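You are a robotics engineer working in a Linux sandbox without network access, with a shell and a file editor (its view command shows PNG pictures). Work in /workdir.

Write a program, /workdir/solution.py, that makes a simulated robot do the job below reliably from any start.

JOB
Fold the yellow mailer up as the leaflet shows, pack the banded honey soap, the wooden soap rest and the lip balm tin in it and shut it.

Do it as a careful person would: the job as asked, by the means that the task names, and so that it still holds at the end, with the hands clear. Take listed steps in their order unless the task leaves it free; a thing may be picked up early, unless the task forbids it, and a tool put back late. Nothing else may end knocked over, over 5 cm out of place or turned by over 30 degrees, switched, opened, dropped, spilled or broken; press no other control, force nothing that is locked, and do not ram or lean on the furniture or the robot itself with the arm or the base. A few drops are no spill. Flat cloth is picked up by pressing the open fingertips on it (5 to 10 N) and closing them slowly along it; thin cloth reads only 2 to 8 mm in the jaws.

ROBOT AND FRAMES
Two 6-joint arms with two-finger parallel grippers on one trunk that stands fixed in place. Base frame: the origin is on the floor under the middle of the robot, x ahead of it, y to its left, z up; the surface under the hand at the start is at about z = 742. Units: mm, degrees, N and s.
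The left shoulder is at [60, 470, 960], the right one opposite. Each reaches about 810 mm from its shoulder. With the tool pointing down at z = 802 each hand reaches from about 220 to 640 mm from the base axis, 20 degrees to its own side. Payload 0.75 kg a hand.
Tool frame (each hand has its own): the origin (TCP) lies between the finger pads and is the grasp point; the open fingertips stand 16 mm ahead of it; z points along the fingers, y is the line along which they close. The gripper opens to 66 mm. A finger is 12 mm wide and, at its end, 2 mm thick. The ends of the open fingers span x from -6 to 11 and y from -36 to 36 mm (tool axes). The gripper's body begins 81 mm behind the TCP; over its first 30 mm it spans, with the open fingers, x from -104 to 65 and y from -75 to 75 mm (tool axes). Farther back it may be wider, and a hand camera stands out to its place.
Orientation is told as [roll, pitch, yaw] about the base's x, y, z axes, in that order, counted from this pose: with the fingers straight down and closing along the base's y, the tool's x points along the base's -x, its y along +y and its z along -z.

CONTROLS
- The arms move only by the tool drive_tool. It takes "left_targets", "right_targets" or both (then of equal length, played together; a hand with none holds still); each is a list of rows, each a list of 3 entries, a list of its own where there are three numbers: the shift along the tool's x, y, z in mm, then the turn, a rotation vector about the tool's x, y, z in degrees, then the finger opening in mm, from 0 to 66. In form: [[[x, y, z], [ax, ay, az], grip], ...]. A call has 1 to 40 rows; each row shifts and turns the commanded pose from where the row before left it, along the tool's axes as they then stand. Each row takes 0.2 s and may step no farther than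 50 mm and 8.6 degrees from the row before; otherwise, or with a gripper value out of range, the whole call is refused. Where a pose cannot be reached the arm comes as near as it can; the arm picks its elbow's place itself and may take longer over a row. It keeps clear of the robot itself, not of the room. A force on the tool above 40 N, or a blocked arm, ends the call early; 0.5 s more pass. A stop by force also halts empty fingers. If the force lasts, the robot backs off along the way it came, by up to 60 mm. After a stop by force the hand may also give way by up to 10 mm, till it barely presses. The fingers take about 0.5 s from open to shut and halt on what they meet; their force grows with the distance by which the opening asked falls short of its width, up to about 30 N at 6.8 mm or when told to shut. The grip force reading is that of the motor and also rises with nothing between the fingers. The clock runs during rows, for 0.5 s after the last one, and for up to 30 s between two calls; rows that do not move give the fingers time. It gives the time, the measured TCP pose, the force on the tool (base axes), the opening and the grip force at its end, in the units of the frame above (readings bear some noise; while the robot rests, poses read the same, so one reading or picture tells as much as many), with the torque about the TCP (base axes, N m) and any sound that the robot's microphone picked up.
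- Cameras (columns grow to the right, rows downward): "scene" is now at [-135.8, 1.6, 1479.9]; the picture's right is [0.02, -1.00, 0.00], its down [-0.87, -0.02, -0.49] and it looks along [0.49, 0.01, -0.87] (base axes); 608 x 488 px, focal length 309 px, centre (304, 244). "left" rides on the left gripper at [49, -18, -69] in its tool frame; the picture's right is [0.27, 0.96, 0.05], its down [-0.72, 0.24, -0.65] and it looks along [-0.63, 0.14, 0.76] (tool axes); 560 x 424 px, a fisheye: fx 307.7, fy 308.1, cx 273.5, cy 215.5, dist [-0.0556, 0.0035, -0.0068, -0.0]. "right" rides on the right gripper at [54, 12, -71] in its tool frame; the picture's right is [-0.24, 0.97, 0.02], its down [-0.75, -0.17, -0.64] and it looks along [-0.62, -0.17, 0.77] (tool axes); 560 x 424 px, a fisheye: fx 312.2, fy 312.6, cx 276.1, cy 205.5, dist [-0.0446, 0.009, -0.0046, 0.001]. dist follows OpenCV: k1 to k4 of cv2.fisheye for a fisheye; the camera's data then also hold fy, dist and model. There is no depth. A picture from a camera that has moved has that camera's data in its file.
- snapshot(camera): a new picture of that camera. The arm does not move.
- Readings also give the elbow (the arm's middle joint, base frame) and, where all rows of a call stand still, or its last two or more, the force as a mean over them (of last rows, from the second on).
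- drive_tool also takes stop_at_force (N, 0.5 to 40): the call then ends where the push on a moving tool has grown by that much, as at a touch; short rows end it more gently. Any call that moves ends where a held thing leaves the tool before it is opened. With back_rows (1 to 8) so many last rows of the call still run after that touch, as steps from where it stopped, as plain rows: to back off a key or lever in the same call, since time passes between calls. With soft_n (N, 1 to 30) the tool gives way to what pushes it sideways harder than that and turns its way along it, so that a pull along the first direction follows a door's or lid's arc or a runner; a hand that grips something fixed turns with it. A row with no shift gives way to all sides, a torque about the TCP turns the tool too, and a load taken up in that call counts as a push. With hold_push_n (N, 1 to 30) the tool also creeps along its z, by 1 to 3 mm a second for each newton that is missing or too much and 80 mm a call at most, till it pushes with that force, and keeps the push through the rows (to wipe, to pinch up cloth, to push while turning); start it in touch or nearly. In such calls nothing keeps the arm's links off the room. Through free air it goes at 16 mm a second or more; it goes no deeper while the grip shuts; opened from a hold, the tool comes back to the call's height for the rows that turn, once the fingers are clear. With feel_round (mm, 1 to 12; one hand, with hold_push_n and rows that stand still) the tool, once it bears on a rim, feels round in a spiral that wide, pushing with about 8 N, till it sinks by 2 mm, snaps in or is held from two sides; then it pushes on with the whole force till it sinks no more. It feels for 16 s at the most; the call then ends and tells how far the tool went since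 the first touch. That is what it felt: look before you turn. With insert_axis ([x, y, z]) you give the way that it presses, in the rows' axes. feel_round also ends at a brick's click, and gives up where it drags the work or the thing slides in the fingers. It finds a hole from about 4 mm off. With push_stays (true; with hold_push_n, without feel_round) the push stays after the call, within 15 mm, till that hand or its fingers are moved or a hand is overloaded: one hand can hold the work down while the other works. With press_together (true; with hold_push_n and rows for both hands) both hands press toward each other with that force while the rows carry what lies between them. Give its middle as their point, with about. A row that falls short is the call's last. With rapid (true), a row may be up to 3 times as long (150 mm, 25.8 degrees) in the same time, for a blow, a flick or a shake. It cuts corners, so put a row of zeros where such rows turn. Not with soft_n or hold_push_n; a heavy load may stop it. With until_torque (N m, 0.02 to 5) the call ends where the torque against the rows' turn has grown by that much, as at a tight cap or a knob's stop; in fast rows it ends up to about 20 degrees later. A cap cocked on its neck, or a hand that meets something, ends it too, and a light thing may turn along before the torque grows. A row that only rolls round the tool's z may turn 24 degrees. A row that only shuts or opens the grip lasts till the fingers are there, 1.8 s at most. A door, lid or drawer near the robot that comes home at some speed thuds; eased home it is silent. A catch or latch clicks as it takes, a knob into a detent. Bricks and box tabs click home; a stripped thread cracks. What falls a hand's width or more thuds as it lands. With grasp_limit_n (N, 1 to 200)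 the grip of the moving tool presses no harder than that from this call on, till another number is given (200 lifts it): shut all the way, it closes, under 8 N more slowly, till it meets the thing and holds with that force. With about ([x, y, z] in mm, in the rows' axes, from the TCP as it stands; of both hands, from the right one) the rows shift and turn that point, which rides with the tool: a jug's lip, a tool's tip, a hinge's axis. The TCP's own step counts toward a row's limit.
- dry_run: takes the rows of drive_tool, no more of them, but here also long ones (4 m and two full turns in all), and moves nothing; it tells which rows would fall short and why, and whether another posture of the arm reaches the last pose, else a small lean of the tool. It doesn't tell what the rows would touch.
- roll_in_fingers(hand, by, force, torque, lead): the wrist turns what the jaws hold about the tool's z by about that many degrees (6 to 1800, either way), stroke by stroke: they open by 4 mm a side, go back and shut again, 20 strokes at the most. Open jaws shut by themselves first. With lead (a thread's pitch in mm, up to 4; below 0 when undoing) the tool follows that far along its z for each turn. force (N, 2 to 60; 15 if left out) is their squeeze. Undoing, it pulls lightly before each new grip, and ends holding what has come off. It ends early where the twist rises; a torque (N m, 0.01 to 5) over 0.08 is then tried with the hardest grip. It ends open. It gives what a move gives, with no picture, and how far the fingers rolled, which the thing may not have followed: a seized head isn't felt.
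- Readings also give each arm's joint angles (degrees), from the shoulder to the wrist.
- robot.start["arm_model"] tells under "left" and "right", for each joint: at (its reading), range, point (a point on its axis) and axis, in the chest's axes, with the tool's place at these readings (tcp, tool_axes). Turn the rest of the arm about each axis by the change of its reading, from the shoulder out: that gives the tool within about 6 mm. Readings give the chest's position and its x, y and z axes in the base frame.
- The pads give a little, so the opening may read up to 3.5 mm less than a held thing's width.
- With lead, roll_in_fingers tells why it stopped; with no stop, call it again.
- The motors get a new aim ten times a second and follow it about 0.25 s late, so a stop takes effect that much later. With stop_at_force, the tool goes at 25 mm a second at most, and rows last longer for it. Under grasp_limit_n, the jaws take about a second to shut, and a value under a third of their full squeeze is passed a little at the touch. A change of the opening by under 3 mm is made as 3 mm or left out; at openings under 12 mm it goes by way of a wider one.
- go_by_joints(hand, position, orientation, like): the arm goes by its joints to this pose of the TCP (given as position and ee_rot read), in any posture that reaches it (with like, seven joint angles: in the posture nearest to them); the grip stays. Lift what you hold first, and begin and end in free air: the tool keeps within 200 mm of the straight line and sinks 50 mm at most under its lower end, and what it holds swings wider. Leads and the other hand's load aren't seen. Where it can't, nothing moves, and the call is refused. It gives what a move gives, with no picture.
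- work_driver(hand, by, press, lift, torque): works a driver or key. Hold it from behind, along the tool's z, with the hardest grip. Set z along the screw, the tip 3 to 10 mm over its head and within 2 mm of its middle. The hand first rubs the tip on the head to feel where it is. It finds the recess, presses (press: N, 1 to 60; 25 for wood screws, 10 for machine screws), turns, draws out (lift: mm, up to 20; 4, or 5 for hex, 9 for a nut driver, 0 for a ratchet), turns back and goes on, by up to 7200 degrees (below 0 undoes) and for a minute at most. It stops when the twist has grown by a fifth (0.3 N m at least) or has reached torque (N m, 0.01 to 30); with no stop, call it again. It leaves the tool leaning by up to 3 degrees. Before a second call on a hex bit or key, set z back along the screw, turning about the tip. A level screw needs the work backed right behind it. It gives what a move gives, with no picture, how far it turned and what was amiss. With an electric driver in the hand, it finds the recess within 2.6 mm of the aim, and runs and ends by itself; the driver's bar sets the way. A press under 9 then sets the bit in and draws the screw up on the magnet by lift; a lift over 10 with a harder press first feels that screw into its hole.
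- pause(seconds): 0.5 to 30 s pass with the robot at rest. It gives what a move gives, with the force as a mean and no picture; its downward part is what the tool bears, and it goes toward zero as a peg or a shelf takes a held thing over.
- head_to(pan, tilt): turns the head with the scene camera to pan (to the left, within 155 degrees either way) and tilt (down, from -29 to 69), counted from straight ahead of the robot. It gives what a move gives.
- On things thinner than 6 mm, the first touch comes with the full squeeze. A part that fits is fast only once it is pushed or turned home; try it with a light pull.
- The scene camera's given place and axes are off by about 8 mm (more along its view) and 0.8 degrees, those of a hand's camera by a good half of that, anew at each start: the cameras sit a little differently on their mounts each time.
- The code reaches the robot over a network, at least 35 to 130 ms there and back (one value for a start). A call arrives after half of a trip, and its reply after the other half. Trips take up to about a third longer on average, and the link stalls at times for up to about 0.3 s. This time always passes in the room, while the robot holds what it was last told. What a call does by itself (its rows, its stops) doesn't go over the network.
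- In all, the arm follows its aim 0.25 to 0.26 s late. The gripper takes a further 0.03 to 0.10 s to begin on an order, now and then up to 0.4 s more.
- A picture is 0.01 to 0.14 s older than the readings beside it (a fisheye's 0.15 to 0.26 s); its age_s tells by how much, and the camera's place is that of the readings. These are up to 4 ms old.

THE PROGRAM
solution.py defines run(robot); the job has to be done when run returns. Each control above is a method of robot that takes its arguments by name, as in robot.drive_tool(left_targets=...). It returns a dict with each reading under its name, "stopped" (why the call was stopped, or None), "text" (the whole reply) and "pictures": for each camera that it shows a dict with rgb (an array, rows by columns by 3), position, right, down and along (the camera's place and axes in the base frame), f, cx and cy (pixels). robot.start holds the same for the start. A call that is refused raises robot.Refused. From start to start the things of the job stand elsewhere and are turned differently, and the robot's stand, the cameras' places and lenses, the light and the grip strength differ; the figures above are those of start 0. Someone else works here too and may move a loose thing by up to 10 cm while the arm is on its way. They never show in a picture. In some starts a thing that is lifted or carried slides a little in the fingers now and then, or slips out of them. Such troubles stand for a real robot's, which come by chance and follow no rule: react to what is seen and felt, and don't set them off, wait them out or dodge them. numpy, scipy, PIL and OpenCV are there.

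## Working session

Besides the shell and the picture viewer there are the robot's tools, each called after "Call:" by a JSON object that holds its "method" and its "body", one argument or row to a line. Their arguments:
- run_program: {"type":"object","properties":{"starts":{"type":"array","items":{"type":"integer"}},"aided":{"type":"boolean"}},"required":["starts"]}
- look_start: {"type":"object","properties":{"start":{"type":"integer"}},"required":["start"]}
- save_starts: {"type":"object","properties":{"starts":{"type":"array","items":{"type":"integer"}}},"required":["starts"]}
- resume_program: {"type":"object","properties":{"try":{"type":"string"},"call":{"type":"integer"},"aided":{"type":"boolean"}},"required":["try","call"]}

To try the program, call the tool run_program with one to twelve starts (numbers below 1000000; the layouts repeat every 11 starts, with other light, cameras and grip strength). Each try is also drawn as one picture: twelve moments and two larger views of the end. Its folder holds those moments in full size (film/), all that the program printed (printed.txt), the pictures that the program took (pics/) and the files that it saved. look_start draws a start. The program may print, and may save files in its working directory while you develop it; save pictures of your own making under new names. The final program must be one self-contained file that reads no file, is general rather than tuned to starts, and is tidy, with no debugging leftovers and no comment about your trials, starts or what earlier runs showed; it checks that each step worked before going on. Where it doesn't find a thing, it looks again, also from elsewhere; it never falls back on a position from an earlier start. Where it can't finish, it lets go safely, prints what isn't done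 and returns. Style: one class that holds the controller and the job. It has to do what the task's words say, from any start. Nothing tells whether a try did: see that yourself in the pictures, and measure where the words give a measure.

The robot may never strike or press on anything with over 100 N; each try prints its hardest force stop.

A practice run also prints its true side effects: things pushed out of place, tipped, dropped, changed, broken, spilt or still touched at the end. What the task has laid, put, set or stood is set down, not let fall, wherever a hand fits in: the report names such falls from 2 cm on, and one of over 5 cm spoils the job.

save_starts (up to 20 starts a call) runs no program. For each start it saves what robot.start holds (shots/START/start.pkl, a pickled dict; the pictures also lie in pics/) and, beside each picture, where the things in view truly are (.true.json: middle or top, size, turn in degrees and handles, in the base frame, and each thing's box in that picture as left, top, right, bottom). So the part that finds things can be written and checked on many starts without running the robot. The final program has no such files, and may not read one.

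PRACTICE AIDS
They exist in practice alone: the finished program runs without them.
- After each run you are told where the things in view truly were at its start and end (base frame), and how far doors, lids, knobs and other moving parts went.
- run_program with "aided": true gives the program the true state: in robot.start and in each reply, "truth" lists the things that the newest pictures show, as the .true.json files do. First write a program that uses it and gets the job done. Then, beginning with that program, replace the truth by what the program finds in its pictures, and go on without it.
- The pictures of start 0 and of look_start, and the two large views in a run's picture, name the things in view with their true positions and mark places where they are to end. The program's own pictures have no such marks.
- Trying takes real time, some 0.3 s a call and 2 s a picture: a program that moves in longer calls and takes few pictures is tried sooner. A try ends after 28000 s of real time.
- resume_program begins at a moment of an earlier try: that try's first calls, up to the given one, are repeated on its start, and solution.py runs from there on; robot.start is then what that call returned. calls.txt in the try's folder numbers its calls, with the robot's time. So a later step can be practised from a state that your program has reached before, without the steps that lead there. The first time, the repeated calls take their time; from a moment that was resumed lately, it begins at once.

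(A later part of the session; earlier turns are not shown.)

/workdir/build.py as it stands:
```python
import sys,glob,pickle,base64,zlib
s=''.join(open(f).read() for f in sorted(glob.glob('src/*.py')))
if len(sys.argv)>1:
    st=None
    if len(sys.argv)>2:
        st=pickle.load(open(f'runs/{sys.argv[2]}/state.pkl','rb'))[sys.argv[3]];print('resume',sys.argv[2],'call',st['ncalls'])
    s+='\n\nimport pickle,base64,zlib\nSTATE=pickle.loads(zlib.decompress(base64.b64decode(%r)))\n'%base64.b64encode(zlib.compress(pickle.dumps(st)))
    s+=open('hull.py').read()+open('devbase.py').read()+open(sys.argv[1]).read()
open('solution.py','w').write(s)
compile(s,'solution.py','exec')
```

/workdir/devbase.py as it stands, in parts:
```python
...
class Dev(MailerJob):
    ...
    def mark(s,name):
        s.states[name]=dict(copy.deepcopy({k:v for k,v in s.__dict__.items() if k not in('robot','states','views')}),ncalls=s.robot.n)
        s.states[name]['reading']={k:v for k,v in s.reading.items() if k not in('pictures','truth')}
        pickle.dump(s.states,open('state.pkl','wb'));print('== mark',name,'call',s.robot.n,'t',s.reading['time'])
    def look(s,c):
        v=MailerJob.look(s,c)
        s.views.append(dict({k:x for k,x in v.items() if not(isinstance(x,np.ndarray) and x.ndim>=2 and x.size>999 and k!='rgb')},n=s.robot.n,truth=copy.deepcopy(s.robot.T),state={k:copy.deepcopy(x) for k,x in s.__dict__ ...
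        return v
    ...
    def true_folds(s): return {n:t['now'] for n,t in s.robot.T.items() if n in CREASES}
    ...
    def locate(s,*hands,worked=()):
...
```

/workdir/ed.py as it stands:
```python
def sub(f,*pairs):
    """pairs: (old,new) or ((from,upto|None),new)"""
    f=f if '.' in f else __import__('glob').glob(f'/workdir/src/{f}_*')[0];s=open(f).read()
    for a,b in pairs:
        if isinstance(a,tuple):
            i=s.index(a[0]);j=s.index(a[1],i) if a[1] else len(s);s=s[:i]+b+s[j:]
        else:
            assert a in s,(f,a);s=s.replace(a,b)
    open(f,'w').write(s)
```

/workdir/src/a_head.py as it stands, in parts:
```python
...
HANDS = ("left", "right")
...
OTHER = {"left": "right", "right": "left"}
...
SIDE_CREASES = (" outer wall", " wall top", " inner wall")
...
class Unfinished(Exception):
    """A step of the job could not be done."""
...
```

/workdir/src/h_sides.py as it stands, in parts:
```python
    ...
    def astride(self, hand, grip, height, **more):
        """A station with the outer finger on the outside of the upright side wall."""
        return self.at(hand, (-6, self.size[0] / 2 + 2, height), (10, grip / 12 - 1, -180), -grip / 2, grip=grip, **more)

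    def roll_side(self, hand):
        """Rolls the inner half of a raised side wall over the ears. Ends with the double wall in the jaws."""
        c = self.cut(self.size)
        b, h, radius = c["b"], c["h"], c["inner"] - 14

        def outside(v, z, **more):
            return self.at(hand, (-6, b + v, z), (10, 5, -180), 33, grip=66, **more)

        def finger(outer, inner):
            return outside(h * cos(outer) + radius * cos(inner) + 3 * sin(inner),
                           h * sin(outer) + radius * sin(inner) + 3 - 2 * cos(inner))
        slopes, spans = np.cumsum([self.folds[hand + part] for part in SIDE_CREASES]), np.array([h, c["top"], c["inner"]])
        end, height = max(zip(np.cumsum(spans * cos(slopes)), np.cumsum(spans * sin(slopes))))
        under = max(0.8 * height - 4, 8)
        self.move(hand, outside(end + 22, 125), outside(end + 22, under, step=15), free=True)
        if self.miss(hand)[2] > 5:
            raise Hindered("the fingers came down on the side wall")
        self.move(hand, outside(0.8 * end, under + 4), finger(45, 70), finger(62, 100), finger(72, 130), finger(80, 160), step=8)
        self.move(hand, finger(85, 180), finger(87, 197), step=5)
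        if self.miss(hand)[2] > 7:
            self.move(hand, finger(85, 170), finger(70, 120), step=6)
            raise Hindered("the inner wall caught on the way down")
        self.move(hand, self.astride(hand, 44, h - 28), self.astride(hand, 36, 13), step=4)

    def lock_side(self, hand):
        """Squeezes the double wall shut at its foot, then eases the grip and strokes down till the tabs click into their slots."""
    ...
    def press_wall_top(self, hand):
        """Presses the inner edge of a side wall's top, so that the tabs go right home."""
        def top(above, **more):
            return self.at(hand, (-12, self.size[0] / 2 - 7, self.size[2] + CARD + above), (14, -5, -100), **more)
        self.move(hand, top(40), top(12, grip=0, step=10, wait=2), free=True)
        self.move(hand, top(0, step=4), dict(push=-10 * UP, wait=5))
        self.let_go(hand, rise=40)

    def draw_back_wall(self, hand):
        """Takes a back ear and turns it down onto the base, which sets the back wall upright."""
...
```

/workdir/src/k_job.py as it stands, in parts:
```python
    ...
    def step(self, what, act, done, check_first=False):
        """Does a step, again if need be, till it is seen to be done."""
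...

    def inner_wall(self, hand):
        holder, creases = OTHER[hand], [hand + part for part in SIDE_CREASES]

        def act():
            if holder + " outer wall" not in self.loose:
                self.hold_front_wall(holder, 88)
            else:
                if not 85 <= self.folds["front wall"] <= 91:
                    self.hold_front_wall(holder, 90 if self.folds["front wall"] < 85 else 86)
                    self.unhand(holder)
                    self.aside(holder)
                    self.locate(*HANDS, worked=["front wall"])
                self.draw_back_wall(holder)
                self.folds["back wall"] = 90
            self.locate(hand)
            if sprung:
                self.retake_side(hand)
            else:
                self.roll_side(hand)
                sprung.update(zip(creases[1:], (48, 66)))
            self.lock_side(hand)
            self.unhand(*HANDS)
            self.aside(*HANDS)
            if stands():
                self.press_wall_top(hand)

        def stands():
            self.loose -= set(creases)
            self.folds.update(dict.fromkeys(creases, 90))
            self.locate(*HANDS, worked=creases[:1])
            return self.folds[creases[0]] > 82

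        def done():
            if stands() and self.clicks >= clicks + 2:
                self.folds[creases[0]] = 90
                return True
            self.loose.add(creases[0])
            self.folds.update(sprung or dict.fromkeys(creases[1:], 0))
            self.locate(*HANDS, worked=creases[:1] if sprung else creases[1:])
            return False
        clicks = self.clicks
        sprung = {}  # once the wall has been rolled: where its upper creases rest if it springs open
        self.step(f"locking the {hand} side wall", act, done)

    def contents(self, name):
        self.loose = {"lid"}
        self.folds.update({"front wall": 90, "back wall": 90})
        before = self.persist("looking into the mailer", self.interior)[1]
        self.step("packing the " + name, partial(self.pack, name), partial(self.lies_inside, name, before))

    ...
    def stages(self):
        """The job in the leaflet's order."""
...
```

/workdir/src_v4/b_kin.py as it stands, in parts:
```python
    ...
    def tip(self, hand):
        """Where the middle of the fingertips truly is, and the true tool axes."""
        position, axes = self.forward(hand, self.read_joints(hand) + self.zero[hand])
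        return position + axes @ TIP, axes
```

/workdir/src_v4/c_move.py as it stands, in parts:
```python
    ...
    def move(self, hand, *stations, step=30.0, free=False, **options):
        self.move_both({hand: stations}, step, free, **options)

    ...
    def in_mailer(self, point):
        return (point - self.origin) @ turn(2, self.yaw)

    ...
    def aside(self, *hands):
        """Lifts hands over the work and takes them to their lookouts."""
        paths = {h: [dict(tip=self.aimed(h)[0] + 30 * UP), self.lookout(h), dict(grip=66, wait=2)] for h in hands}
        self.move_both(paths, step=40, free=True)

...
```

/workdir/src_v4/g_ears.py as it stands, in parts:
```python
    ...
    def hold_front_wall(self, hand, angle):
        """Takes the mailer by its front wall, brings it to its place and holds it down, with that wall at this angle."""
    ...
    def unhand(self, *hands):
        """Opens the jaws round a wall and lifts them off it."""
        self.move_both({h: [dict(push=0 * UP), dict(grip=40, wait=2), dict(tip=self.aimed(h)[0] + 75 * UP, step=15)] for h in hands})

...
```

```bash
cd /workdir && cp final_v6.py solution.py && sed 's/  */ /g; s/\[ /[/g; s/<[^>]*>//g; s/ t0//; s/BW[0-9.]*//' runs/105_start162/printed.txt | grep -v -E " loc |ront_wall" | cut -c1-150
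```

```text
323 back_wall: R[26 -97 30] m[1 -3 1] F[2 2 3] g2:24  box[0 -2 0] y-1  bw=91 fw=88 lbe=91 lfe=94 low=45 rbe=88 rfe=92 row=44
327 roll_side: L[2 110 72] m[7 6 2] F[-2 6 4] g65:0  box[6 -6 0] y0  liw=13 llw=-4 low=90 lwt=34 rbe=90
328 roll_side: L[4 96 51] m[10 2 4] F[0 2 5] g66:0  box[6 -6 0] y0  liw=44 llw=-1 lwt=68
329 roll_side: L[-1 81 15] m[5 0 2] F[0 -1 3] g35:0  box[4 -4 0] y0  lbe=89 lfe=90 liw=76 low=88 lwt=78
 !! 330 drive_tool ['stopped in row 7 (left hand): the held thing left the tool']
 !! 332 drive_tool ['stopped in row 5 (left hand): the held thing left the tool']
334 xperiment: L[-7 97 11] m[-1 2 -3] F[1 -4 -2] g10:1  box[0 3 0] y-1 liw=110 low=90 lwt=69 rbe=87 row=42
335 pinched: L[-7 97 11] m[-1 3 -3] F[1 -4 0] g10:1  box[0 3 0] y-1 
== mark pinched call 335 t 722.6
336 xperiment: L[-8 97 22] m[-2 4 -8] F[2 -2 -1] g9:6  box[1 3 1] y-2 t1 liw=112
337 xperiment: L[-7 96 14] m[-1 2 -2] F[-2 1 26] g8:24  box[1 3 0] y-2 
338 xperiment: L[-8 99 20] m[-2 6 -10] F[-1 1 -4] g9:6  box[0 6 4] y-2 t2 row=40
339 xperiment: L[-12 99 4] m[-6 4 -12] F[2 -3 23] g9:6  box[-1 5 0] y-2 
340 xperiment: L[-8 99 20] m[-2 6 -10] F[-1 1 -3] g9:12  box[0 6 5] y-2 t3 
341 xperiment: L[-12 99 4] m[-6 4 -12] F[2 -4 25] g9:13  box[-2 5 0] y-2 
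342 xperiment: L[-10 99 18] m[-4 6 -12] F[0 0 -3] g9:12  box[-1 6 5] y-2 t3 
343 xperiment: L[-13 99 4] m[-7 3 -12] F[0 -1 36] g9:12  box[-3 5 0] y-1 
. 
```

```bash
cd /workdir && cat > e14.py <<'EOF'
def experiment(J):
    h='left';J.look('left');J.look('scene');c=J.clicks
    for z,g,f in ((44,8.5,14),(48,7.5,18),(38,9.2,10)):
        J.move(h,J.astride(h,24,14,wait=2),J.astride(h,26,z+3,step=4),J.astride(h,16,z,wait=1),J.astride(h,g,z,wait=3))
        for zz in (z-10,18): J.move(h,J.astride(h,g,zz,push=(0,0,-f),step=2))
        if J.clicks>=c+2: break
EOF
python3 build.py e14.py 105_start162 pinched; sed -n 313p runs/105_start162/calls.txt
```

```text
resume 105_start162 call 335
313 722.6 s pause
```

Call:
{"method": "resume_program", "body": {
  "try": "105_start162",
  "call": 313,
  "aided": true
}}

```text
start 162: the program ran to its end; ended at 750 s after 13 calls; force stops 0; side effects: gift is still touched; gift right back ear is still touched; gift left side is still touched; gift left inner is still touched; picture: runs/106_start162/film.png
truly, at the start (base frame, mm): yellow mailer middle [359.0, 61.0, 737.0], turned -83.0 degrees; banded honey soap middle [392.0, 392.0, 746.0], turned 99.0 degrees; yellow mailer inside top [363.0, 61.0, 739.0], turned -83.0 degrees; wooden soap rest middle [529.0, -192.0, 744.0], turned -116.0 degrees; lip balm tin middle [343.0, -193.0, 745.0], turned -103.0 degrees; yellow mailer right inner wall middle [381.0, -124.0, 737.0], turned to 0.0 degrees (shut 90.0, open 0.0); yellow mailer right wall top middle [377.0, -94.0, 737.0], turned to 0.0 degrees (shut 90.0, open 0.0); yellow mailer right outer wall middle [374.0, -63.0, 737.0], turned to -0.0 degrees (shut 90.0, open 0.0); yellow mailer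 left outer wall middle [345.0, 184.0, 737.0], turned to -0.0 degrees (shut 90.0, open 0.0); yellow mailer left back ear middle [426.0, 186.0, 737.0], turned to 0.0 degrees (shut 90.0, open 0.0); yellow mailer left wall top middle [341.0, 215.0, 737.0], turned to 0.0 degrees (shut 90.0, open 0.0); yellow mailer left inner wall middle [337.0, 246.0, 737.0], turned to 0.0 degrees (shut 90.0, open 0.0); yellow mailer right back ear middle [453.0, -46.0, 737.0], turned to 0.0 degrees (shut 90.0, open 0.0); yellow mailer right front ear middle [292.0, -65.0, 737.0], turned to -0.0 degrees (shut 90.0, open 0.0); yellow mailer left front ear middle [265.0, 167.0, 737.0], turned to -0.0 degrees (shut 90.0, open 0.0); yellow mailer back wall middle [441.0, 70.0, 737.0], turned to -0.0 degrees (shut 90.0, open 0.0)
truly, at the end (base frame, mm): yellow mailer middle [386.0, 1.0, 737.0], turned -91.0 degrees; banded honey soap middle [392.0, 392.0, 746.0], turned 99.0 degrees; yellow mailer inside top [390.0, 1.0, 739.0], turned -91.0 degrees; wooden soap rest middle [549.0, -214.0, 744.0], turned 1.0 degrees; lip balm tin middle [341.0, -299.0, 745.0], turned -64.0 degrees; yellow mailer left outer wall middle [387.0, 97.0, 765.0], turned to 90.1 degrees (shut 90.0, open 0.0); yellow mailer right back ear middle [414.0, -94.0, 763.0], turned to 87.0 degrees (shut 90.0, open 0.0); yellow mailer left inner wall middle [387.0, 91.0, 768.0], turned to 112.5 degrees (shut 90.0, open 0.0); yellow mailer right outer wall middle [384.0, -118.0, 754.0], turned to 37.7 degrees (shut 90.0, open 0.0); yellow mailer left wall top middle [387.0, 94.0, 794.0], turned to 67.5 degrees (shut 90.0, open 0.0); yellow mailer left back ear middle [417.0, 93.0, 763.0], turned to 89.6 degrees (shut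 90.0, open 0.0); yellow mailer right wall top middle [383.0, -143.0, 774.0], turned to 1.3 degrees (shut 90.0, open 0.0); yellow mailer right front ear middle [352.0, -91.0, 765.0], turned to 91.9 degrees (shut 90.0, open 0.0); yellow mailer right inner wall middle [383.0, -166.0, 793.0], turned to 1.3 degrees (shut 90.0, open 0.0); yellow mailer right lid wing middle [437.0, -106.0, 846.0], turned to 0.1 degrees (shut 90.0, open 0.0); yellow mailer front wall middle [330.0, 2.0, 765.0], turned to 88.0 degrees (shut 90.0, open 0.0)
truly, parts that move: yellow mailer right inner wall turns from 90 (shut) to 0 (open) degrees: 0 at the start, 0 to 1.4 on the way, 1.3 at the end; yellow mailer right wall top turns from 90 (shut) to 0 (open) degrees: 0 at the start, 0 to 1.4 on the way, 1.3 at the end; yellow mailer right outer wall turns from 90 (shut) to 0 (open) degrees: -0 at the start, -0 to 44.1 on the way, 37.7 at the end; yellow mailer left outer wall turns from 90 (shut) to 0 (open) degrees: -0 at the start, -0 to 90.5 on the way, 90.1 at the end; yellow mailer left back ear turns from 90 (shut) to 0 (open) degrees: 0 at the start, 0 to 91.7 on the way, 89.6 at the end; yellow mailer left wall top turns from 90 (shut) to 0 (open) degrees: 0 at the start, 0 to 78.3 on the way, 67.5 at the end; yellow mailer left inner wall turns from 90 (shut) to 0 (open) degrees: 0 at the start, 0 to 115.6 on the way, 112.5 at the end; yellow mailer right back ear turns from 90 (shut) to 0 (open) degrees: 0 at the start, 0 to 91.1 on the way, 87 at the end
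```

```bash
cd /workdir && cp final_v6.py solution.py && sed 's/  */ /g; s/\[ /[/g; s/<[^>]*>//g; s/ t0//; s/BW[0-9.]*//' runs/106_start162/printed.txt | cut -c1-150
```

```text
 !! 338 drive_tool ['stopped in row 18 (left hand): the held thing left the tool']
340 xperiment: L[-10 99 35] m[-4 4 -9] F[2 -5 1] g9:3  box[-2 6 2] y-1 t1 lbe=90 lfe=90 liw=114 low=90 lwt=66 rbe=87 rfe=92 row=41
341 xperiment: L[-16 101 14] m[-10 7 -20] F[1 -4 5] g10:5  box[-4 7 0] y-1 liw=112 lwt=68 row=39
342 xperiment: L[-17 102 4] m[-11 7 -14] F[-3 1 19] g9:11  box[-4 8 0] y-2 
343 xperiment: L[-11 98 39] m[-5 3 -9] F[2 -4 -3] g8:16  box[-4 6 3] y-1 t2 liw=116 lwt=64
344 xperiment: L[-14 100 18] m[-8 4 -20] F[2 -6 11] g9:10  box[-5 6 0] y-1 liw=112 lwt=68
345 xperiment: L[-15 100 4] m[-9 4 -14] F[-2 0 24] g9:9  box[-5 6 0] y-1 
346 xperiment: L[-9 98 30] m[-3 3 -8] F[2 -4 -2] g9:2  box[-4 5 2] y-1 t1 liw=114 lwt=65
347 xperiment: L[-12 99 11] m[-6 5 -17] F[1 -3 4] g10:3  box[-4 5 0] y-1 liw=113 lwt=67
348 xperiment: L[-13 99 4] m[-7 5 -14] F[0 -1 11] g9:3  box[-4 6 0] y-1 
. 
```

```bash
cd /workdir && python3 - <<'EOF'
from ed import sub
sub('h',('''        self.move(hand, self.astride(hand, 44, h - 28), self.astride(hand, 36, 13), step=4)
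''','''        # Held close under its top for a while, the wall creases flat there; otherwise it keeps its tabs up out of their slots.
        self.move(hand, self.astride(hand, 44, h - 20), self.astride(hand, 32, h - 15), self.astride(hand, 21, h - 16, wait=25), step=4)
        self.move(hand, self.astride(hand, 36, 13), step=4)
'''))
s=open('src/k_job.py').read()
a=s.index('    def inner_wall');b=s.index('    def contents')
s=s[:a]+'''    def inner_wall(self, hand):
        holder, creases = OTHER[hand], [hand + part for part in SIDE_CREASES]

        def hold():
            if holder + " outer wall" not in self.loose:
                return self.hold_front_wall(holder, 88)
            if not 85 <= self.folds["front wall"] <= 91:
                self.hold_front_wall(holder, 90 if self.folds["front wall"] < 85 else 86)
                self.unhand(holder)
                self.aside(holder)
                self.locate(*HANDS, worked=["front wall"])
            self.draw_back_wall(holder)
            self.folds["back wall"] = 90

        def act():
            nonlocal rolled
            if not rolled:
                hold()
                self.locate(hand)
                self.roll_side(hand)
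                rolled = True
                self.lock_side(hand)
                self.unhand(*HANDS)
                self.aside(*HANDS)
            if not stands():
                raise Unfinished(f"the {hand} side wall sprang open again")
            self.press_wall_top(hand)

        def stands():
            self.loose -= set(creases)
            self.folds.update(dict.fromkeys(creases, 90))
            self.locate(*HANDS, worked=creases[:1])
            return self.folds[creases[0]] > 72

        def done():
            if stands() and self.clicks >= clicks + 2:
                self.folds[creases[0]] = 90
                return True
            if not rolled:
                self.loose |= set(creases[:2])
                self.folds.update(dict.fromkeys(creases[1:], 0))
                self.locate(*HANDS, worked=creases[1:])
            return False
        clicks, rolled = self.clicks, False
        self.step(f"locking the {hand} side wall", act, done)

'''+s[b:]
open('src/k_job.py','w').write(s)
EOF
cat > e13.py <<'EOF'
def experiment(J):
    J.locate(*HANDS);J.folds['front wall']=max(J.folds['front wall'],85)
    for what,act in list(J.stages())[1:][8:10]:
        print('>>',J.nstep,what);act();J.nstep+=1;J.mark(str(J.nstep))
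    print('DONE')
EOF
python3 build.py e13.py 101_start162 8
```

```text
resume 101_start162 call 318
```

Call:
{"method": "resume_program", "body": {
  "try": "101_start162",
  "call": 296,
  "aided": true
}}

```text
start 162: the program ran to its end; ended at 812 s after 65 calls; force stops 0; side effects: none; picture: runs/107_start162/film.png
truly, at the start (base frame, mm): yellow mailer middle [359.0, 61.0, 737.0], turned -83.0 degrees; banded honey soap middle [392.0, 392.0, 746.0], turned 99.0 degrees; yellow mailer inside top [363.0, 61.0, 739.0], turned -83.0 degrees; wooden soap rest middle [529.0, -192.0, 744.0], turned -116.0 degrees; lip balm tin middle [343.0, -193.0, 745.0], turned -103.0 degrees; yellow mailer right inner wall middle [381.0, -124.0, 737.0], turned to 0.0 degrees (shut 90.0, open 0.0); yellow mailer right wall top middle [377.0, -94.0, 737.0], turned to 0.0 degrees (shut 90.0, open 0.0); yellow mailer right outer wall middle [374.0, -63.0, 737.0], turned to -0.0 degrees (shut 90.0, open 0.0); yellow mailer left outer wall middle [345.0, 184.0, 737.0], turned to -0.0 degrees (shut 90.0, open 0.0); yellow mailer left back ear middle [426.0, 186.0, 737.0], turned to 0.0 degrees (shut 90.0, open 0.0); yellow mailer left wall top middle [341.0, 215.0, 737.0], turned to 0.0 degrees (shut 90.0, open 0.0); yellow mailer left inner wall middle [337.0, 246.0, 737.0], turned to 0.0 degrees (shut 90.0, open 0.0); yellow mailer right back ear middle [453.0, -46.0, 737.0], turned to 0.0 degrees (shut 90.0, open 0.0); yellow mailer right front ear middle [292.0, -65.0, 737.0], turned to -0.0 degrees (shut 90.0, open 0.0); yellow mailer left front ear middle [265.0, 167.0, 737.0], turned to -0.0 degrees (shut 90.0, open 0.0); yellow mailer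 back wall middle [441.0, 70.0, 737.0], turned to -0.0 degrees (shut 90.0, open 0.0)
truly, at the end (base frame, mm): yellow mailer middle [386.0, 4.0, 737.0], turned -91.0 degrees; banded honey soap middle [392.0, 392.0, 746.0], turned 99.0 degrees; yellow mailer inside top [390.0, 4.0, 739.0], turned -91.0 degrees; wooden soap rest middle [549.0, -214.0, 744.0], turned 1.0 degrees; lip balm tin middle [341.0, -299.0, 745.0], turned -64.0 degrees; yellow mailer right inner wall middle [383.0, -162.0, 794.0], turned to 1.3 degrees (shut 90.0, open 0.0); yellow mailer right wall top middle [383.0, -139.0, 774.0], turned to 1.3 degrees (shut 90.0, open 0.0); yellow mailer right lid wing middle [455.0, -103.0, 845.0], turned to 0.1 degrees (shut 90.0, open 0.0); yellow mailer left lid wing middle [459.0, 108.0, 845.0], turned to -1.2 degrees (shut 90.0, open 0.0); yellow mailer left wall top middle [388.0, 98.0, 794.0], turned to 70.1 degrees (shut 90.0, open 0.0); yellow mailer right outer wall middle [384.0, -114.0, 755.0], turned to 38.7 degrees (shut 90.0, open 0.0); yellow mailer left front ear middle [356.0, 98.0, 765.0], turned to 89.5 degrees (shut 90.0, open 0.0); yellow mailer left outer wall middle [388.0, 101.0, 765.0], turned to 89.6 degrees (shut 90.0, open 0.0); yellow mailer right front ear middle [353.0, -88.0, 765.0], turned to 91.9 degrees (shut 90.0, open 0.0); yellow mailer left inner wall middle [387.0, 93.0, 768.0], turned to 106.4 degrees (shut 90.0, open 0.0); yellow mailer left back ear middle [422.0, 97.0, 767.0], turned to 89.5 degrees (shut 90.0, open 0.0)
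truly, parts that move: yellow mailer right inner wall turns from 90 (shut) to 0 (open) degrees: 0 at the start, 0 to 1.4 on the way, 1.3 at the end; yellow mailer right wall top turns from 90 (shut) to 0 (open) degrees: 0 at the start, 0 to 1.4 on the way, 1.3 at the end; yellow mailer right outer wall turns from 90 (shut) to 0 (open) degrees: -0 at the start, -0 to 44.1 on the way, 38.7 at the end; yellow mailer left outer wall turns from 90 (shut) to 0 (open) degrees: -0 at the start, -0 to 90.5 on the way, 89.6 at the end; yellow mailer left back ear turns from 90 (shut) to 0 (open) degrees: 0 at the start, 0 to 91.4 on the way, 89.5 at the end; yellow mailer left wall top turns from 90 (shut) to 0 (open) degrees: 0 at the start, 0 to 98.2 on the way, 70.1 at the end; yellow mailer left inner wall turns from 90 (shut) to 0 (open) degrees: 0 at the start, 0 to 110.5 on the way, 106.4 at the end; yellow mailer right back ear turns from 90 (shut) to 0 (open) degrees: 0 at the start, 0 to 91.1 on the way, 87 at the end
```

```bash
cd /workdir && cp final_v6.py solution.py && sed 's/  */ /g; s/\[ /[/g; s/<[^>]*>//g; s/ t0//; s/BW[0-9.]*//' runs/107_start162/printed.txt | grep -v -E "ront_wall|held thing" | cut -c1-130
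```

```text
321 loc a0.85 388,-3,1 fw84 bw63 low46 lwt1 row44 rwt3
>> 8 lock the left side
323 back_wall: R[26 -96 31] m[1 -2 2] F[2 3 3] g2:24   bw=91 fw=88 lbe=91 lfe=94 low=45 rbe=88 rfe=92 row=44
325 loc a0.72 388,-5,0 fw85 bw90 low44 lwt3 row46 rwt1
327 roll_side: L[1 110 72] m[7 6 2] F[-3 6 4] g65:0  box[6 -7 0] y-0  liw=13 llw=-4 low=90 lwt=32 rbe=91
328 roll_side: L[4 96 51] m[10 1 5] F[0 3 7] g66:0  box[6 -7 0] y-0  liw=44 llw=-1 lwt=68
331 roll_side: L[-4 89 39] m[2 1 -1] F[3 -5 2] g19:2   lbe=89 lfe=90 liw=55 low=89 lwt=98
332 roll_side: L[-6 81 10] m[0 0 -3] F[-1 1 2] g36:0   
335 lock_side: L[-8 96 10] m[-2 2 -4] F[2 -4 -2] g10:2  box[-2 4 0] y-0 liw=109 lwt=69 rbe=88
336 lock_side: L[-15 100 8] m[-9 6 -12] F[2 -3 0] g11:2  box[-6 7 0] y-0 
337 lock_side: L[-15 101 9] m[-9 7 -11] F[2 -4 1] g11:2  box[-7 8 1] y-0 row=41
338 lock_side: L[-18 103 5] m[-12 9 -16] F[0 -4 3] g11:2  box[-9 9 0] y-0 row=40
339 lock_side: L[-20 104 4] m[-14 10 -19] F[2 -5 5] g11:3  box[-10 10 0] y-0 
340 lock_side: L[-20 104 4] m[-14 10 -20] F[1 -5 9] g10:2  box[-10 11 0] y-0 
341 lock_side: L[-7 97 91] m[-1 3 -8] F[0 0 -3] g66:0  box[-9 10 1] y-0 liw=107
346 loc a0.90 384,-0,-1 fw85 bw91 low89 row40 rwt1 VERR lwt90/70
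348 _wall_top: L[-10 90 61] m[2 0 2] F[-3 2 23] g0:17  bw=82
353 loc a0.89 384,0,-1 fw85 bw82 low89 row40 rwt1 VERR lwt90/70
Not right yet after locking the left side wall.
RETRY locking the left side wall
356 loc a0.88 384,0,-1 fw85 bw82 low89 row40 rwt2 VERR lwt90/70
358 _wall_top: L[-12 90 61] m[0 0 2] F[-2 2 23] g0:18  
363 loc a0.90 383,2,-1 fw85 bw82 low89 row40 rwt1 VERR lwt90/70
Not right yet after locking the left side wall.
RETRY locking the left side wall
366 loc a0.89 384,2,-1 fw86 bw82 low89 row40 rwt1 VERR lwt90/70
368 _wall_top: L[-10 91 61] m[2 1 2] F[-3 2 22] g0:19  lbe=91
373 loc a0.90 384,3,-1 fw86 bw82 low89 row40 rwt2 VERR lwt90/70
Not right yet after locking the left side wall.
RETRY locking the left side wall
376 loc a0.90 384,3,-1 fw86 bw82 low89 row40 rwt2 VERR lwt90/70
378 _wall_top: L[-11 90 61] m[1 0 2] F[-3 2 20] g0:18  
383 loc a0.89 383,2,-1 fw86 bw81 low88 row40 rwt1 VERR lwt90/70
Not right yet after locking the left side wall.
RETRY locking the left side wall
EXC Unfinished('dev stop') [('inner_wall', 'self.step(f"locking the {hand} side wall", act, do'), ('step', 'MailerJob.step(s,what,
. 
```

```bash
cd /workdir && python3 build.py e13.py 099_start162 8
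```

```text
resume 099_start162 call 311
```

Call:
{"method": "resume_program", "body": {
  "try": "099_start162",
  "call": 311,
  "aided": true
}}

```text
start 162: the program ran to its end; ended at 867 s after 60 calls; force stops 0; side effects: none; picture: runs/108_start162/film.png
truly, at the start (base frame, mm): yellow mailer middle [359.0, 61.0, 737.0], turned -83.0 degrees; banded honey soap middle [392.0, 392.0, 746.0], turned 99.0 degrees; yellow mailer inside top [363.0, 61.0, 739.0], turned -83.0 degrees; wooden soap rest middle [529.0, -192.0, 744.0], turned -116.0 degrees; lip balm tin middle [343.0, -193.0, 745.0], turned -103.0 degrees; yellow mailer right inner wall middle [381.0, -124.0, 737.0], turned to 0.0 degrees (shut 90.0, open 0.0); yellow mailer right wall top middle [377.0, -94.0, 737.0], turned to 0.0 degrees (shut 90.0, open 0.0); yellow mailer right outer wall middle [374.0, -63.0, 737.0], turned to -0.0 degrees (shut 90.0, open 0.0); yellow mailer left outer wall middle [345.0, 184.0, 737.0], turned to -0.0 degrees (shut 90.0, open 0.0); yellow mailer left back ear middle [426.0, 186.0, 737.0], turned to 0.0 degrees (shut 90.0, open 0.0); yellow mailer left wall top middle [341.0, 215.0, 737.0], turned to 0.0 degrees (shut 90.0, open 0.0); yellow mailer left inner wall middle [337.0, 246.0, 737.0], turned to 0.0 degrees (shut 90.0, open 0.0); yellow mailer right back ear middle [453.0, -46.0, 737.0], turned to 0.0 degrees (shut 90.0, open 0.0); yellow mailer right front ear middle [292.0, -65.0, 737.0], turned to -0.0 degrees (shut 90.0, open 0.0); yellow mailer left front ear middle [265.0, 167.0, 737.0], turned to -0.0 degrees (shut 90.0, open 0.0); yellow mailer back wall middle [441.0, 70.0, 737.0], turned to -0.0 degrees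 (shut 90.0, open 0.0)
truly, at the end (base frame, mm): yellow mailer middle [382.0, 0.0, 737.0], turned -90.0 degrees; banded honey soap middle [392.0, 392.0, 746.0], turned 99.0 degrees; yellow mailer inside top [387.0, 0.0, 739.0], turned -90.0 degrees; wooden soap rest middle [553.0, -212.0, 744.0], turned 1.0 degrees; lip balm tin middle [341.0, -298.0, 745.0], turned -63.0 degrees; yellow mailer right lid wing middle [436.0, -106.0, 846.0], turned to 0.2 degrees (shut 90.0, open 0.0); yellow mailer left lid wing middle [437.0, 105.0, 846.0], turned to 0.0 degrees (shut 90.0, open 0.0); yellow mailer left wall top middle [383.0, 93.0, 793.0], turned to 93.1 degrees (shut 90.0, open 0.0); yellow mailer right wall top middle [382.0, -94.0, 793.0], turned to 95.0 degrees (shut 90.0, open 0.0); yellow mailer left outer wall middle [383.0, 96.0, 765.0], turned to 89.5 degrees (shut 90.0, open 0.0); yellow mailer right outer wall middle [382.0, -97.0, 765.0], turned to 89.6 degrees (shut 90.0, open 0.0); yellow mailer left inner wall middle [383.0, 89.0, 765.0], turned to 86.2 degrees (shut 90.0, open 0.0); yellow mailer right inner wall middle [382.0, -91.0, 765.0], turned to 85.5 degrees (shut 90.0, open 0.0); yellow mailer tuck flap middle [437.0, -1.0, 923.0], turned to -0.0 degrees (shut 90.0, open 0.0); yellow mailer lid middle [437.0, -1.0, 846.0], turned to -0.8 degrees (shut 90.0, open 0.0); yellow mailer front wall middle [328.0, 0.0, 765.0], turned to 89.4 degrees (shut 90.0, open 0.0)
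truly, parts that move: yellow mailer right inner wall turns from 90 (shut) to 0 (open) degrees: 0 at the start, 0 to 109.1 on the way, 85.5 at the end; yellow mailer right wall top turns from 90 (shut) to 0 (open) degrees: 0 at the start, 0 to 98.1 on the way, 95 at the end; yellow mailer right outer wall turns from 90 (shut) to 0 (open) degrees: -0 at the start, -0.4 to 90.6 on the way, 89.6 at the end; yellow mailer left outer wall turns from 90 (shut) to 0 (open) degrees: -0 at the start, -2 to 90.5 on the way, 89.5 at the end; yellow mailer left back ear turns from 90 (shut) to 0 (open) degrees: 0 at the start, -0.1 to 172 on the way, 89.5 at the end; yellow mailer left wall top turns from 90 (shut) to 0 (open) degrees: 0 at the start, 0 to 98.7 on the way, 93.1 at the end; yellow mailer left inner wall turns from 90 (shut) to 0 (open) degrees: 0 at the start, 0 to 100.1 on the way, 86.2 at the end; yellow mailer right back ear turns from 90 (shut) to 0 (open) degrees: 0 at the start, 0 to 172 on the way, 89.5 at the end
```

```bash
cd /workdir && cp final_v6.py solution.py && sed 's/  */ /g; s/\[ /[/g; s/<[^>]*>//g; s/ t0//; s/BW[0-9.]*//' runs/108_start162/printed.txt | grep -v -E "ront_wall|held thing| loc " | cut -c1-130
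```

```text
>> 8 lock the left side
316 back_wall: R[26 -98 26] m[1 -4 -4] F[2 4 2] g2:24  box[0 -4 0] y-0  bw=90 fw=88 lfe=93 low=45 rbe=89 rfe=94 row=45
320 roll_side: L[-1 109 70] m[4 5 0] F[-3 5 4] g65:0  box[3 -6 0] y0  lbe=92 liw=11 low=90 lwt=44 rbe=91
321 roll_side: L[-1 95 48] m[5 1 2] F[0 2 4] g66:0  box[3 -6 0] y0  lwt=99
324 roll_side: L[-4 88 41] m[2 -1 1] F[3 -4 1] g21:1   lbe=89 lfe=89 liw=49 low=89 rbe=89
325 roll_side: L[-4 79 14] m[2 -2 1] F[-1 2 2] g35:2   liw=52
328 lock_side: L[-6 95 14] m[0 1 0] F[1 -3 -1] g10:1  box[-1 2 0] y-1 liw=100 lwt=80
 !! 329 drive_tool ['heard: click, click']
329 lock_side: L[-13 101 12] m[-7 7 -8] F[1 -4 1] g11:1  box[-4 7 0] y-1 lwt=82 rbe=87
330 lock_side: L[-10 98 12] m[-4 4 -4] F[-2 1 0] g10:0  box[-2 5 0] y-1 liw=98
337 _wall_top: L[-10 90 58] m[2 -1 -1] F[0 -1 18] g0:17  liw=86 lwt=94
== mark 9 call 342 t 794.5
>> 9 lock the right side
349 roll_side: R[-3 -109 72] m[3 -5 1] F[-3 -6 3] g66:0  box[5 4 0] y3  rbe=92 riw=12 row=90 rwt=43
350 roll_side: R[-1 -96 50] m[5 -1 4] F[0 -3 4] g66:0  box[5 4 0] y3  rwt=95
353 roll_side: R[-6 -88 43] m[0 0 3] F[3 4 1] g22:1  box[3 1 0] y2  rbe=89 rfe=90 riw=44 row=88 rwt=98
354 roll_side: R[-5 -80 15] m[1 1 2] F[-2 -4 2] g35:2  box[3 1 0] y2  riw=51
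357 lock_side: R[-6 -94 17] m[0 0 3] F[1 3 -1] g9:8  box[2 0 0] y2 riw=109 rwt=71
 !! 358 drive_tool ['heard: click, click']
358 lock_side: R[-14 -97 16] m[-8 -3 -4] F[1 3 3] g10:2  box[-2 -4 0] y-0 riw=100 rwt=80
359 lock_side: R[-11 -96 14] m[-5 -2 -2] F[-1 -2 2] g10:2  box[-1 -3 0] y1 
366 _wall_top: R[-12 -89 58] m[0 1 -1] F[-1 0 17] g0:17  riw=86 rwt=95
== mark 10 call 371 t 866.9
DONE
. 
```

```bash
cd /workdir && cat > e14.py <<'EOF'
def experiment(J):
    h='left';Dev.verbose=0;J.locate(*HANDS);J.draw_back_wall('right');J.folds['back wall']=90;J.locate(h);J.roll_side(h);J.mark('rolled')
    def p(t):
        F=J.true_folds();print(t,[F['left '+k] for k in('outer wall','wall top','inner wall','front ear','back ear')],F.get('front wall'),F['back wall'],J.reading['left_grip_width'],J.reading['left_finger_force'],J.in_mailer(J.tip(h)[0]).round())
    p('rolled')
    J.move(h,*[J.astride(h,g,14,wait=2) for g in (24,16,10)],step=4);p('first')
    c=J.clicks
    for g in (6.5,9.7,0,8.6,3,9.2,0,10.2):
        J.move(h,dict(grip=g,wait=15));p(g)
        if J.clicks>=c+2: break
EOF
python3 build.py e14.py 101_start162 8
```

```text
resume 101_start162 call 318
```

Call:
{"method": "resume_program", "body": {
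  "try": "101_start162",
  "call": 296,
  "aided": true
}}

```text
start 162: the program ran to its end; ended at 757 s after 33 calls; force stops 0; side effects: gift right back ear is still touched; gift left inner is still touched; picture: runs/109_start162/film.png
truly, at the start (base frame, mm): yellow mailer middle [359.0, 61.0, 737.0], turned -83.0 degrees; banded honey soap middle [392.0, 392.0, 746.0], turned 99.0 degrees; yellow mailer inside top [363.0, 61.0, 739.0], turned -83.0 degrees; wooden soap rest middle [529.0, -192.0, 744.0], turned -116.0 degrees; lip balm tin middle [343.0, -193.0, 745.0], turned -103.0 degrees; yellow mailer right inner wall middle [381.0, -124.0, 737.0], turned to 0.0 degrees (shut 90.0, open 0.0); yellow mailer right wall top middle [377.0, -94.0, 737.0], turned to 0.0 degrees (shut 90.0, open 0.0); yellow mailer right outer wall middle [374.0, -63.0, 737.0], turned to -0.0 degrees (shut 90.0, open 0.0); yellow mailer left outer wall middle [345.0, 184.0, 737.0], turned to -0.0 degrees (shut 90.0, open 0.0); yellow mailer left back ear middle [426.0, 186.0, 737.0], turned to 0.0 degrees (shut 90.0, open 0.0); yellow mailer left wall top middle [341.0, 215.0, 737.0], turned to 0.0 degrees (shut 90.0, open 0.0); yellow mailer left inner wall middle [337.0, 246.0, 737.0], turned to 0.0 degrees (shut 90.0, open 0.0); yellow mailer right back ear middle [453.0, -46.0, 737.0], turned to 0.0 degrees (shut 90.0, open 0.0); yellow mailer right front ear middle [292.0, -65.0, 737.0], turned to -0.0 degrees (shut 90.0, open 0.0); yellow mailer left front ear middle [265.0, 167.0, 737.0], turned to -0.0 degrees (shut 90.0, open 0.0); yellow mailer back wall middle [441.0, 70.0, 737.0], turned to -0.0 degrees (shut 90.0, open 0.0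)
truly, at the end (base frame, mm): yellow mailer middle [387.0, -1.0, 737.0], turned -90.0 degrees; banded honey soap middle [392.0, 392.0, 746.0], turned 99.0 degrees; yellow mailer inside top [391.0, -1.0, 739.0], turned -90.0 degrees; wooden soap rest middle [549.0, -214.0, 744.0], turned 1.0 degrees; lip balm tin middle [341.0, -299.0, 745.0], turned -64.0 degrees; yellow mailer left outer wall middle [387.0, 96.0, 765.0], turned to 89.7 degrees (shut 90.0, open 0.0); yellow mailer left inner wall middle [387.0, 89.0, 767.0], turned to 103.5 degrees (shut 90.0, open 0.0); yellow mailer right back ear middle [416.0, -95.0, 763.0], turned to 87.8 degrees (shut 90.0, open 0.0); yellow mailer left front ear middle [355.0, 93.0, 765.0], turned to 89.5 degrees (shut 90.0, open 0.0); yellow mailer left wall top middle [387.0, 93.0, 794.0], turned to 76.2 degrees (shut 90.0, open 0.0); yellow mailer right outer wall middle [386.0, -117.0, 757.0], turned to 43.5 degrees (shut 90.0, open 0.0); yellow mailer left back ear middle [417.0, 93.0, 763.0], turned to 89.5 degrees (shut 90.0, open 0.0); yellow mailer right wall top middle [386.0, -140.0, 778.0], turned to 1.3 degrees (shut 90.0, open 0.0); yellow mailer right front ear middle [354.0, -93.0, 765.0], turned to 91.9 degrees (shut 90.0, open 0.0); yellow mailer right inner wall middle [386.0, -161.0, 800.0], turned to 1.3 degrees (shut 90.0, open 0.0); yellow mailer right lid wing middle [439.0, -106.0, 846.0], turned to 0.1 degrees (shut 90.0, open 0.0)
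truly, parts that move: yellow mailer right inner wall turns from 90 (shut) to 0 (open) degrees: 0 at the start, 0 to 1.4 on the way, 1.3 at the end; yellow mailer right wall top turns from 90 (shut) to 0 (open) degrees: 0 at the start, 0 to 1.4 on the way, 1.3 at the end; yellow mailer right outer wall turns from 90 (shut) to 0 (open) degrees: -0 at the start, -0 to 44.1 on the way, 43.5 at the end; yellow mailer left outer wall turns from 90 (shut) to 0 (open) degrees: -0 at the start, -0 to 90.5 on the way, 89.7 at the end; yellow mailer left back ear turns from 90 (shut) to 0 (open) degrees: 0 at the start, 0 to 91.4 on the way, 89.5 at the end; yellow mailer left wall top turns from 90 (shut) to 0 (open) degrees: 0 at the start, 0 to 91.3 on the way, 76.2 at the end; yellow mailer left inner wall turns from 90 (shut) to 0 (open) degrees: 0 at the start, 0 to 110.5 on the way, 103.5 at the end; yellow mailer right back ear turns from 90 (shut) to 0 (open) degrees: 0 at the start, 0 to 91.1 on the way, 87.8 at the end
```

```bash
cd /workdir && cp final_v6.py solution.py && sed 's/  */ /g; s/\[ /[/g' runs/109_start162/printed.txt | grep -v -E "held thing| loc " | cut -c1-130
```

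```text
== mark rolled call 332 t 711.6
rolled [88.5, 91.3, 60.2, 89.8, 89.4] 88.0 91.0 36.7 0.6 [-7. 81. 9.]
first [90.0, 69.9, 110.2, 89.5, 89.5] 88.0 91.0 8.9 9.2 [-9. 96. 10.]
6.5 [89.9, 72.6, 107.6, 89.5, 89.5] 88.0 91.0 8.6 14.1 [-10. 97. 9.]
9.7 [89.9, 73.6, 106.5, 89.5, 89.5] 88.0 91.0 9.9 0.9 [-9. 98. 9.]
0 [90.0, 73.5, 106.8, 89.5, 89.5] 88.0 91.0 8.4 24.3 [-9. 98. 9.]
8.6 [89.8, 75.5, 104.8, 89.5, 89.5] 88.0 91.0 8.7 14.3 [-8. 98. 9.]
3 [89.8, 75.5, 104.8, 89.5, 89.5] 88.0 91.0 8.6 13.9 [-8. 98. 9.]
9.2 [89.8, 76.0, 104.3, 89.5, 89.5] 88.0 91.0 9.7 0.4 [-8. 98. 9.]
0 [90.0, 75.8, 104.5, 89.5, 89.5] 88.0 91.0 8.4 24.5 [-8. 98. 9.]
10.2 [89.7, 76.2, 103.5, 89.5, 89.5] 88.0 91.0 10.4 0.4 [-8. 98. 9.]
. 
```

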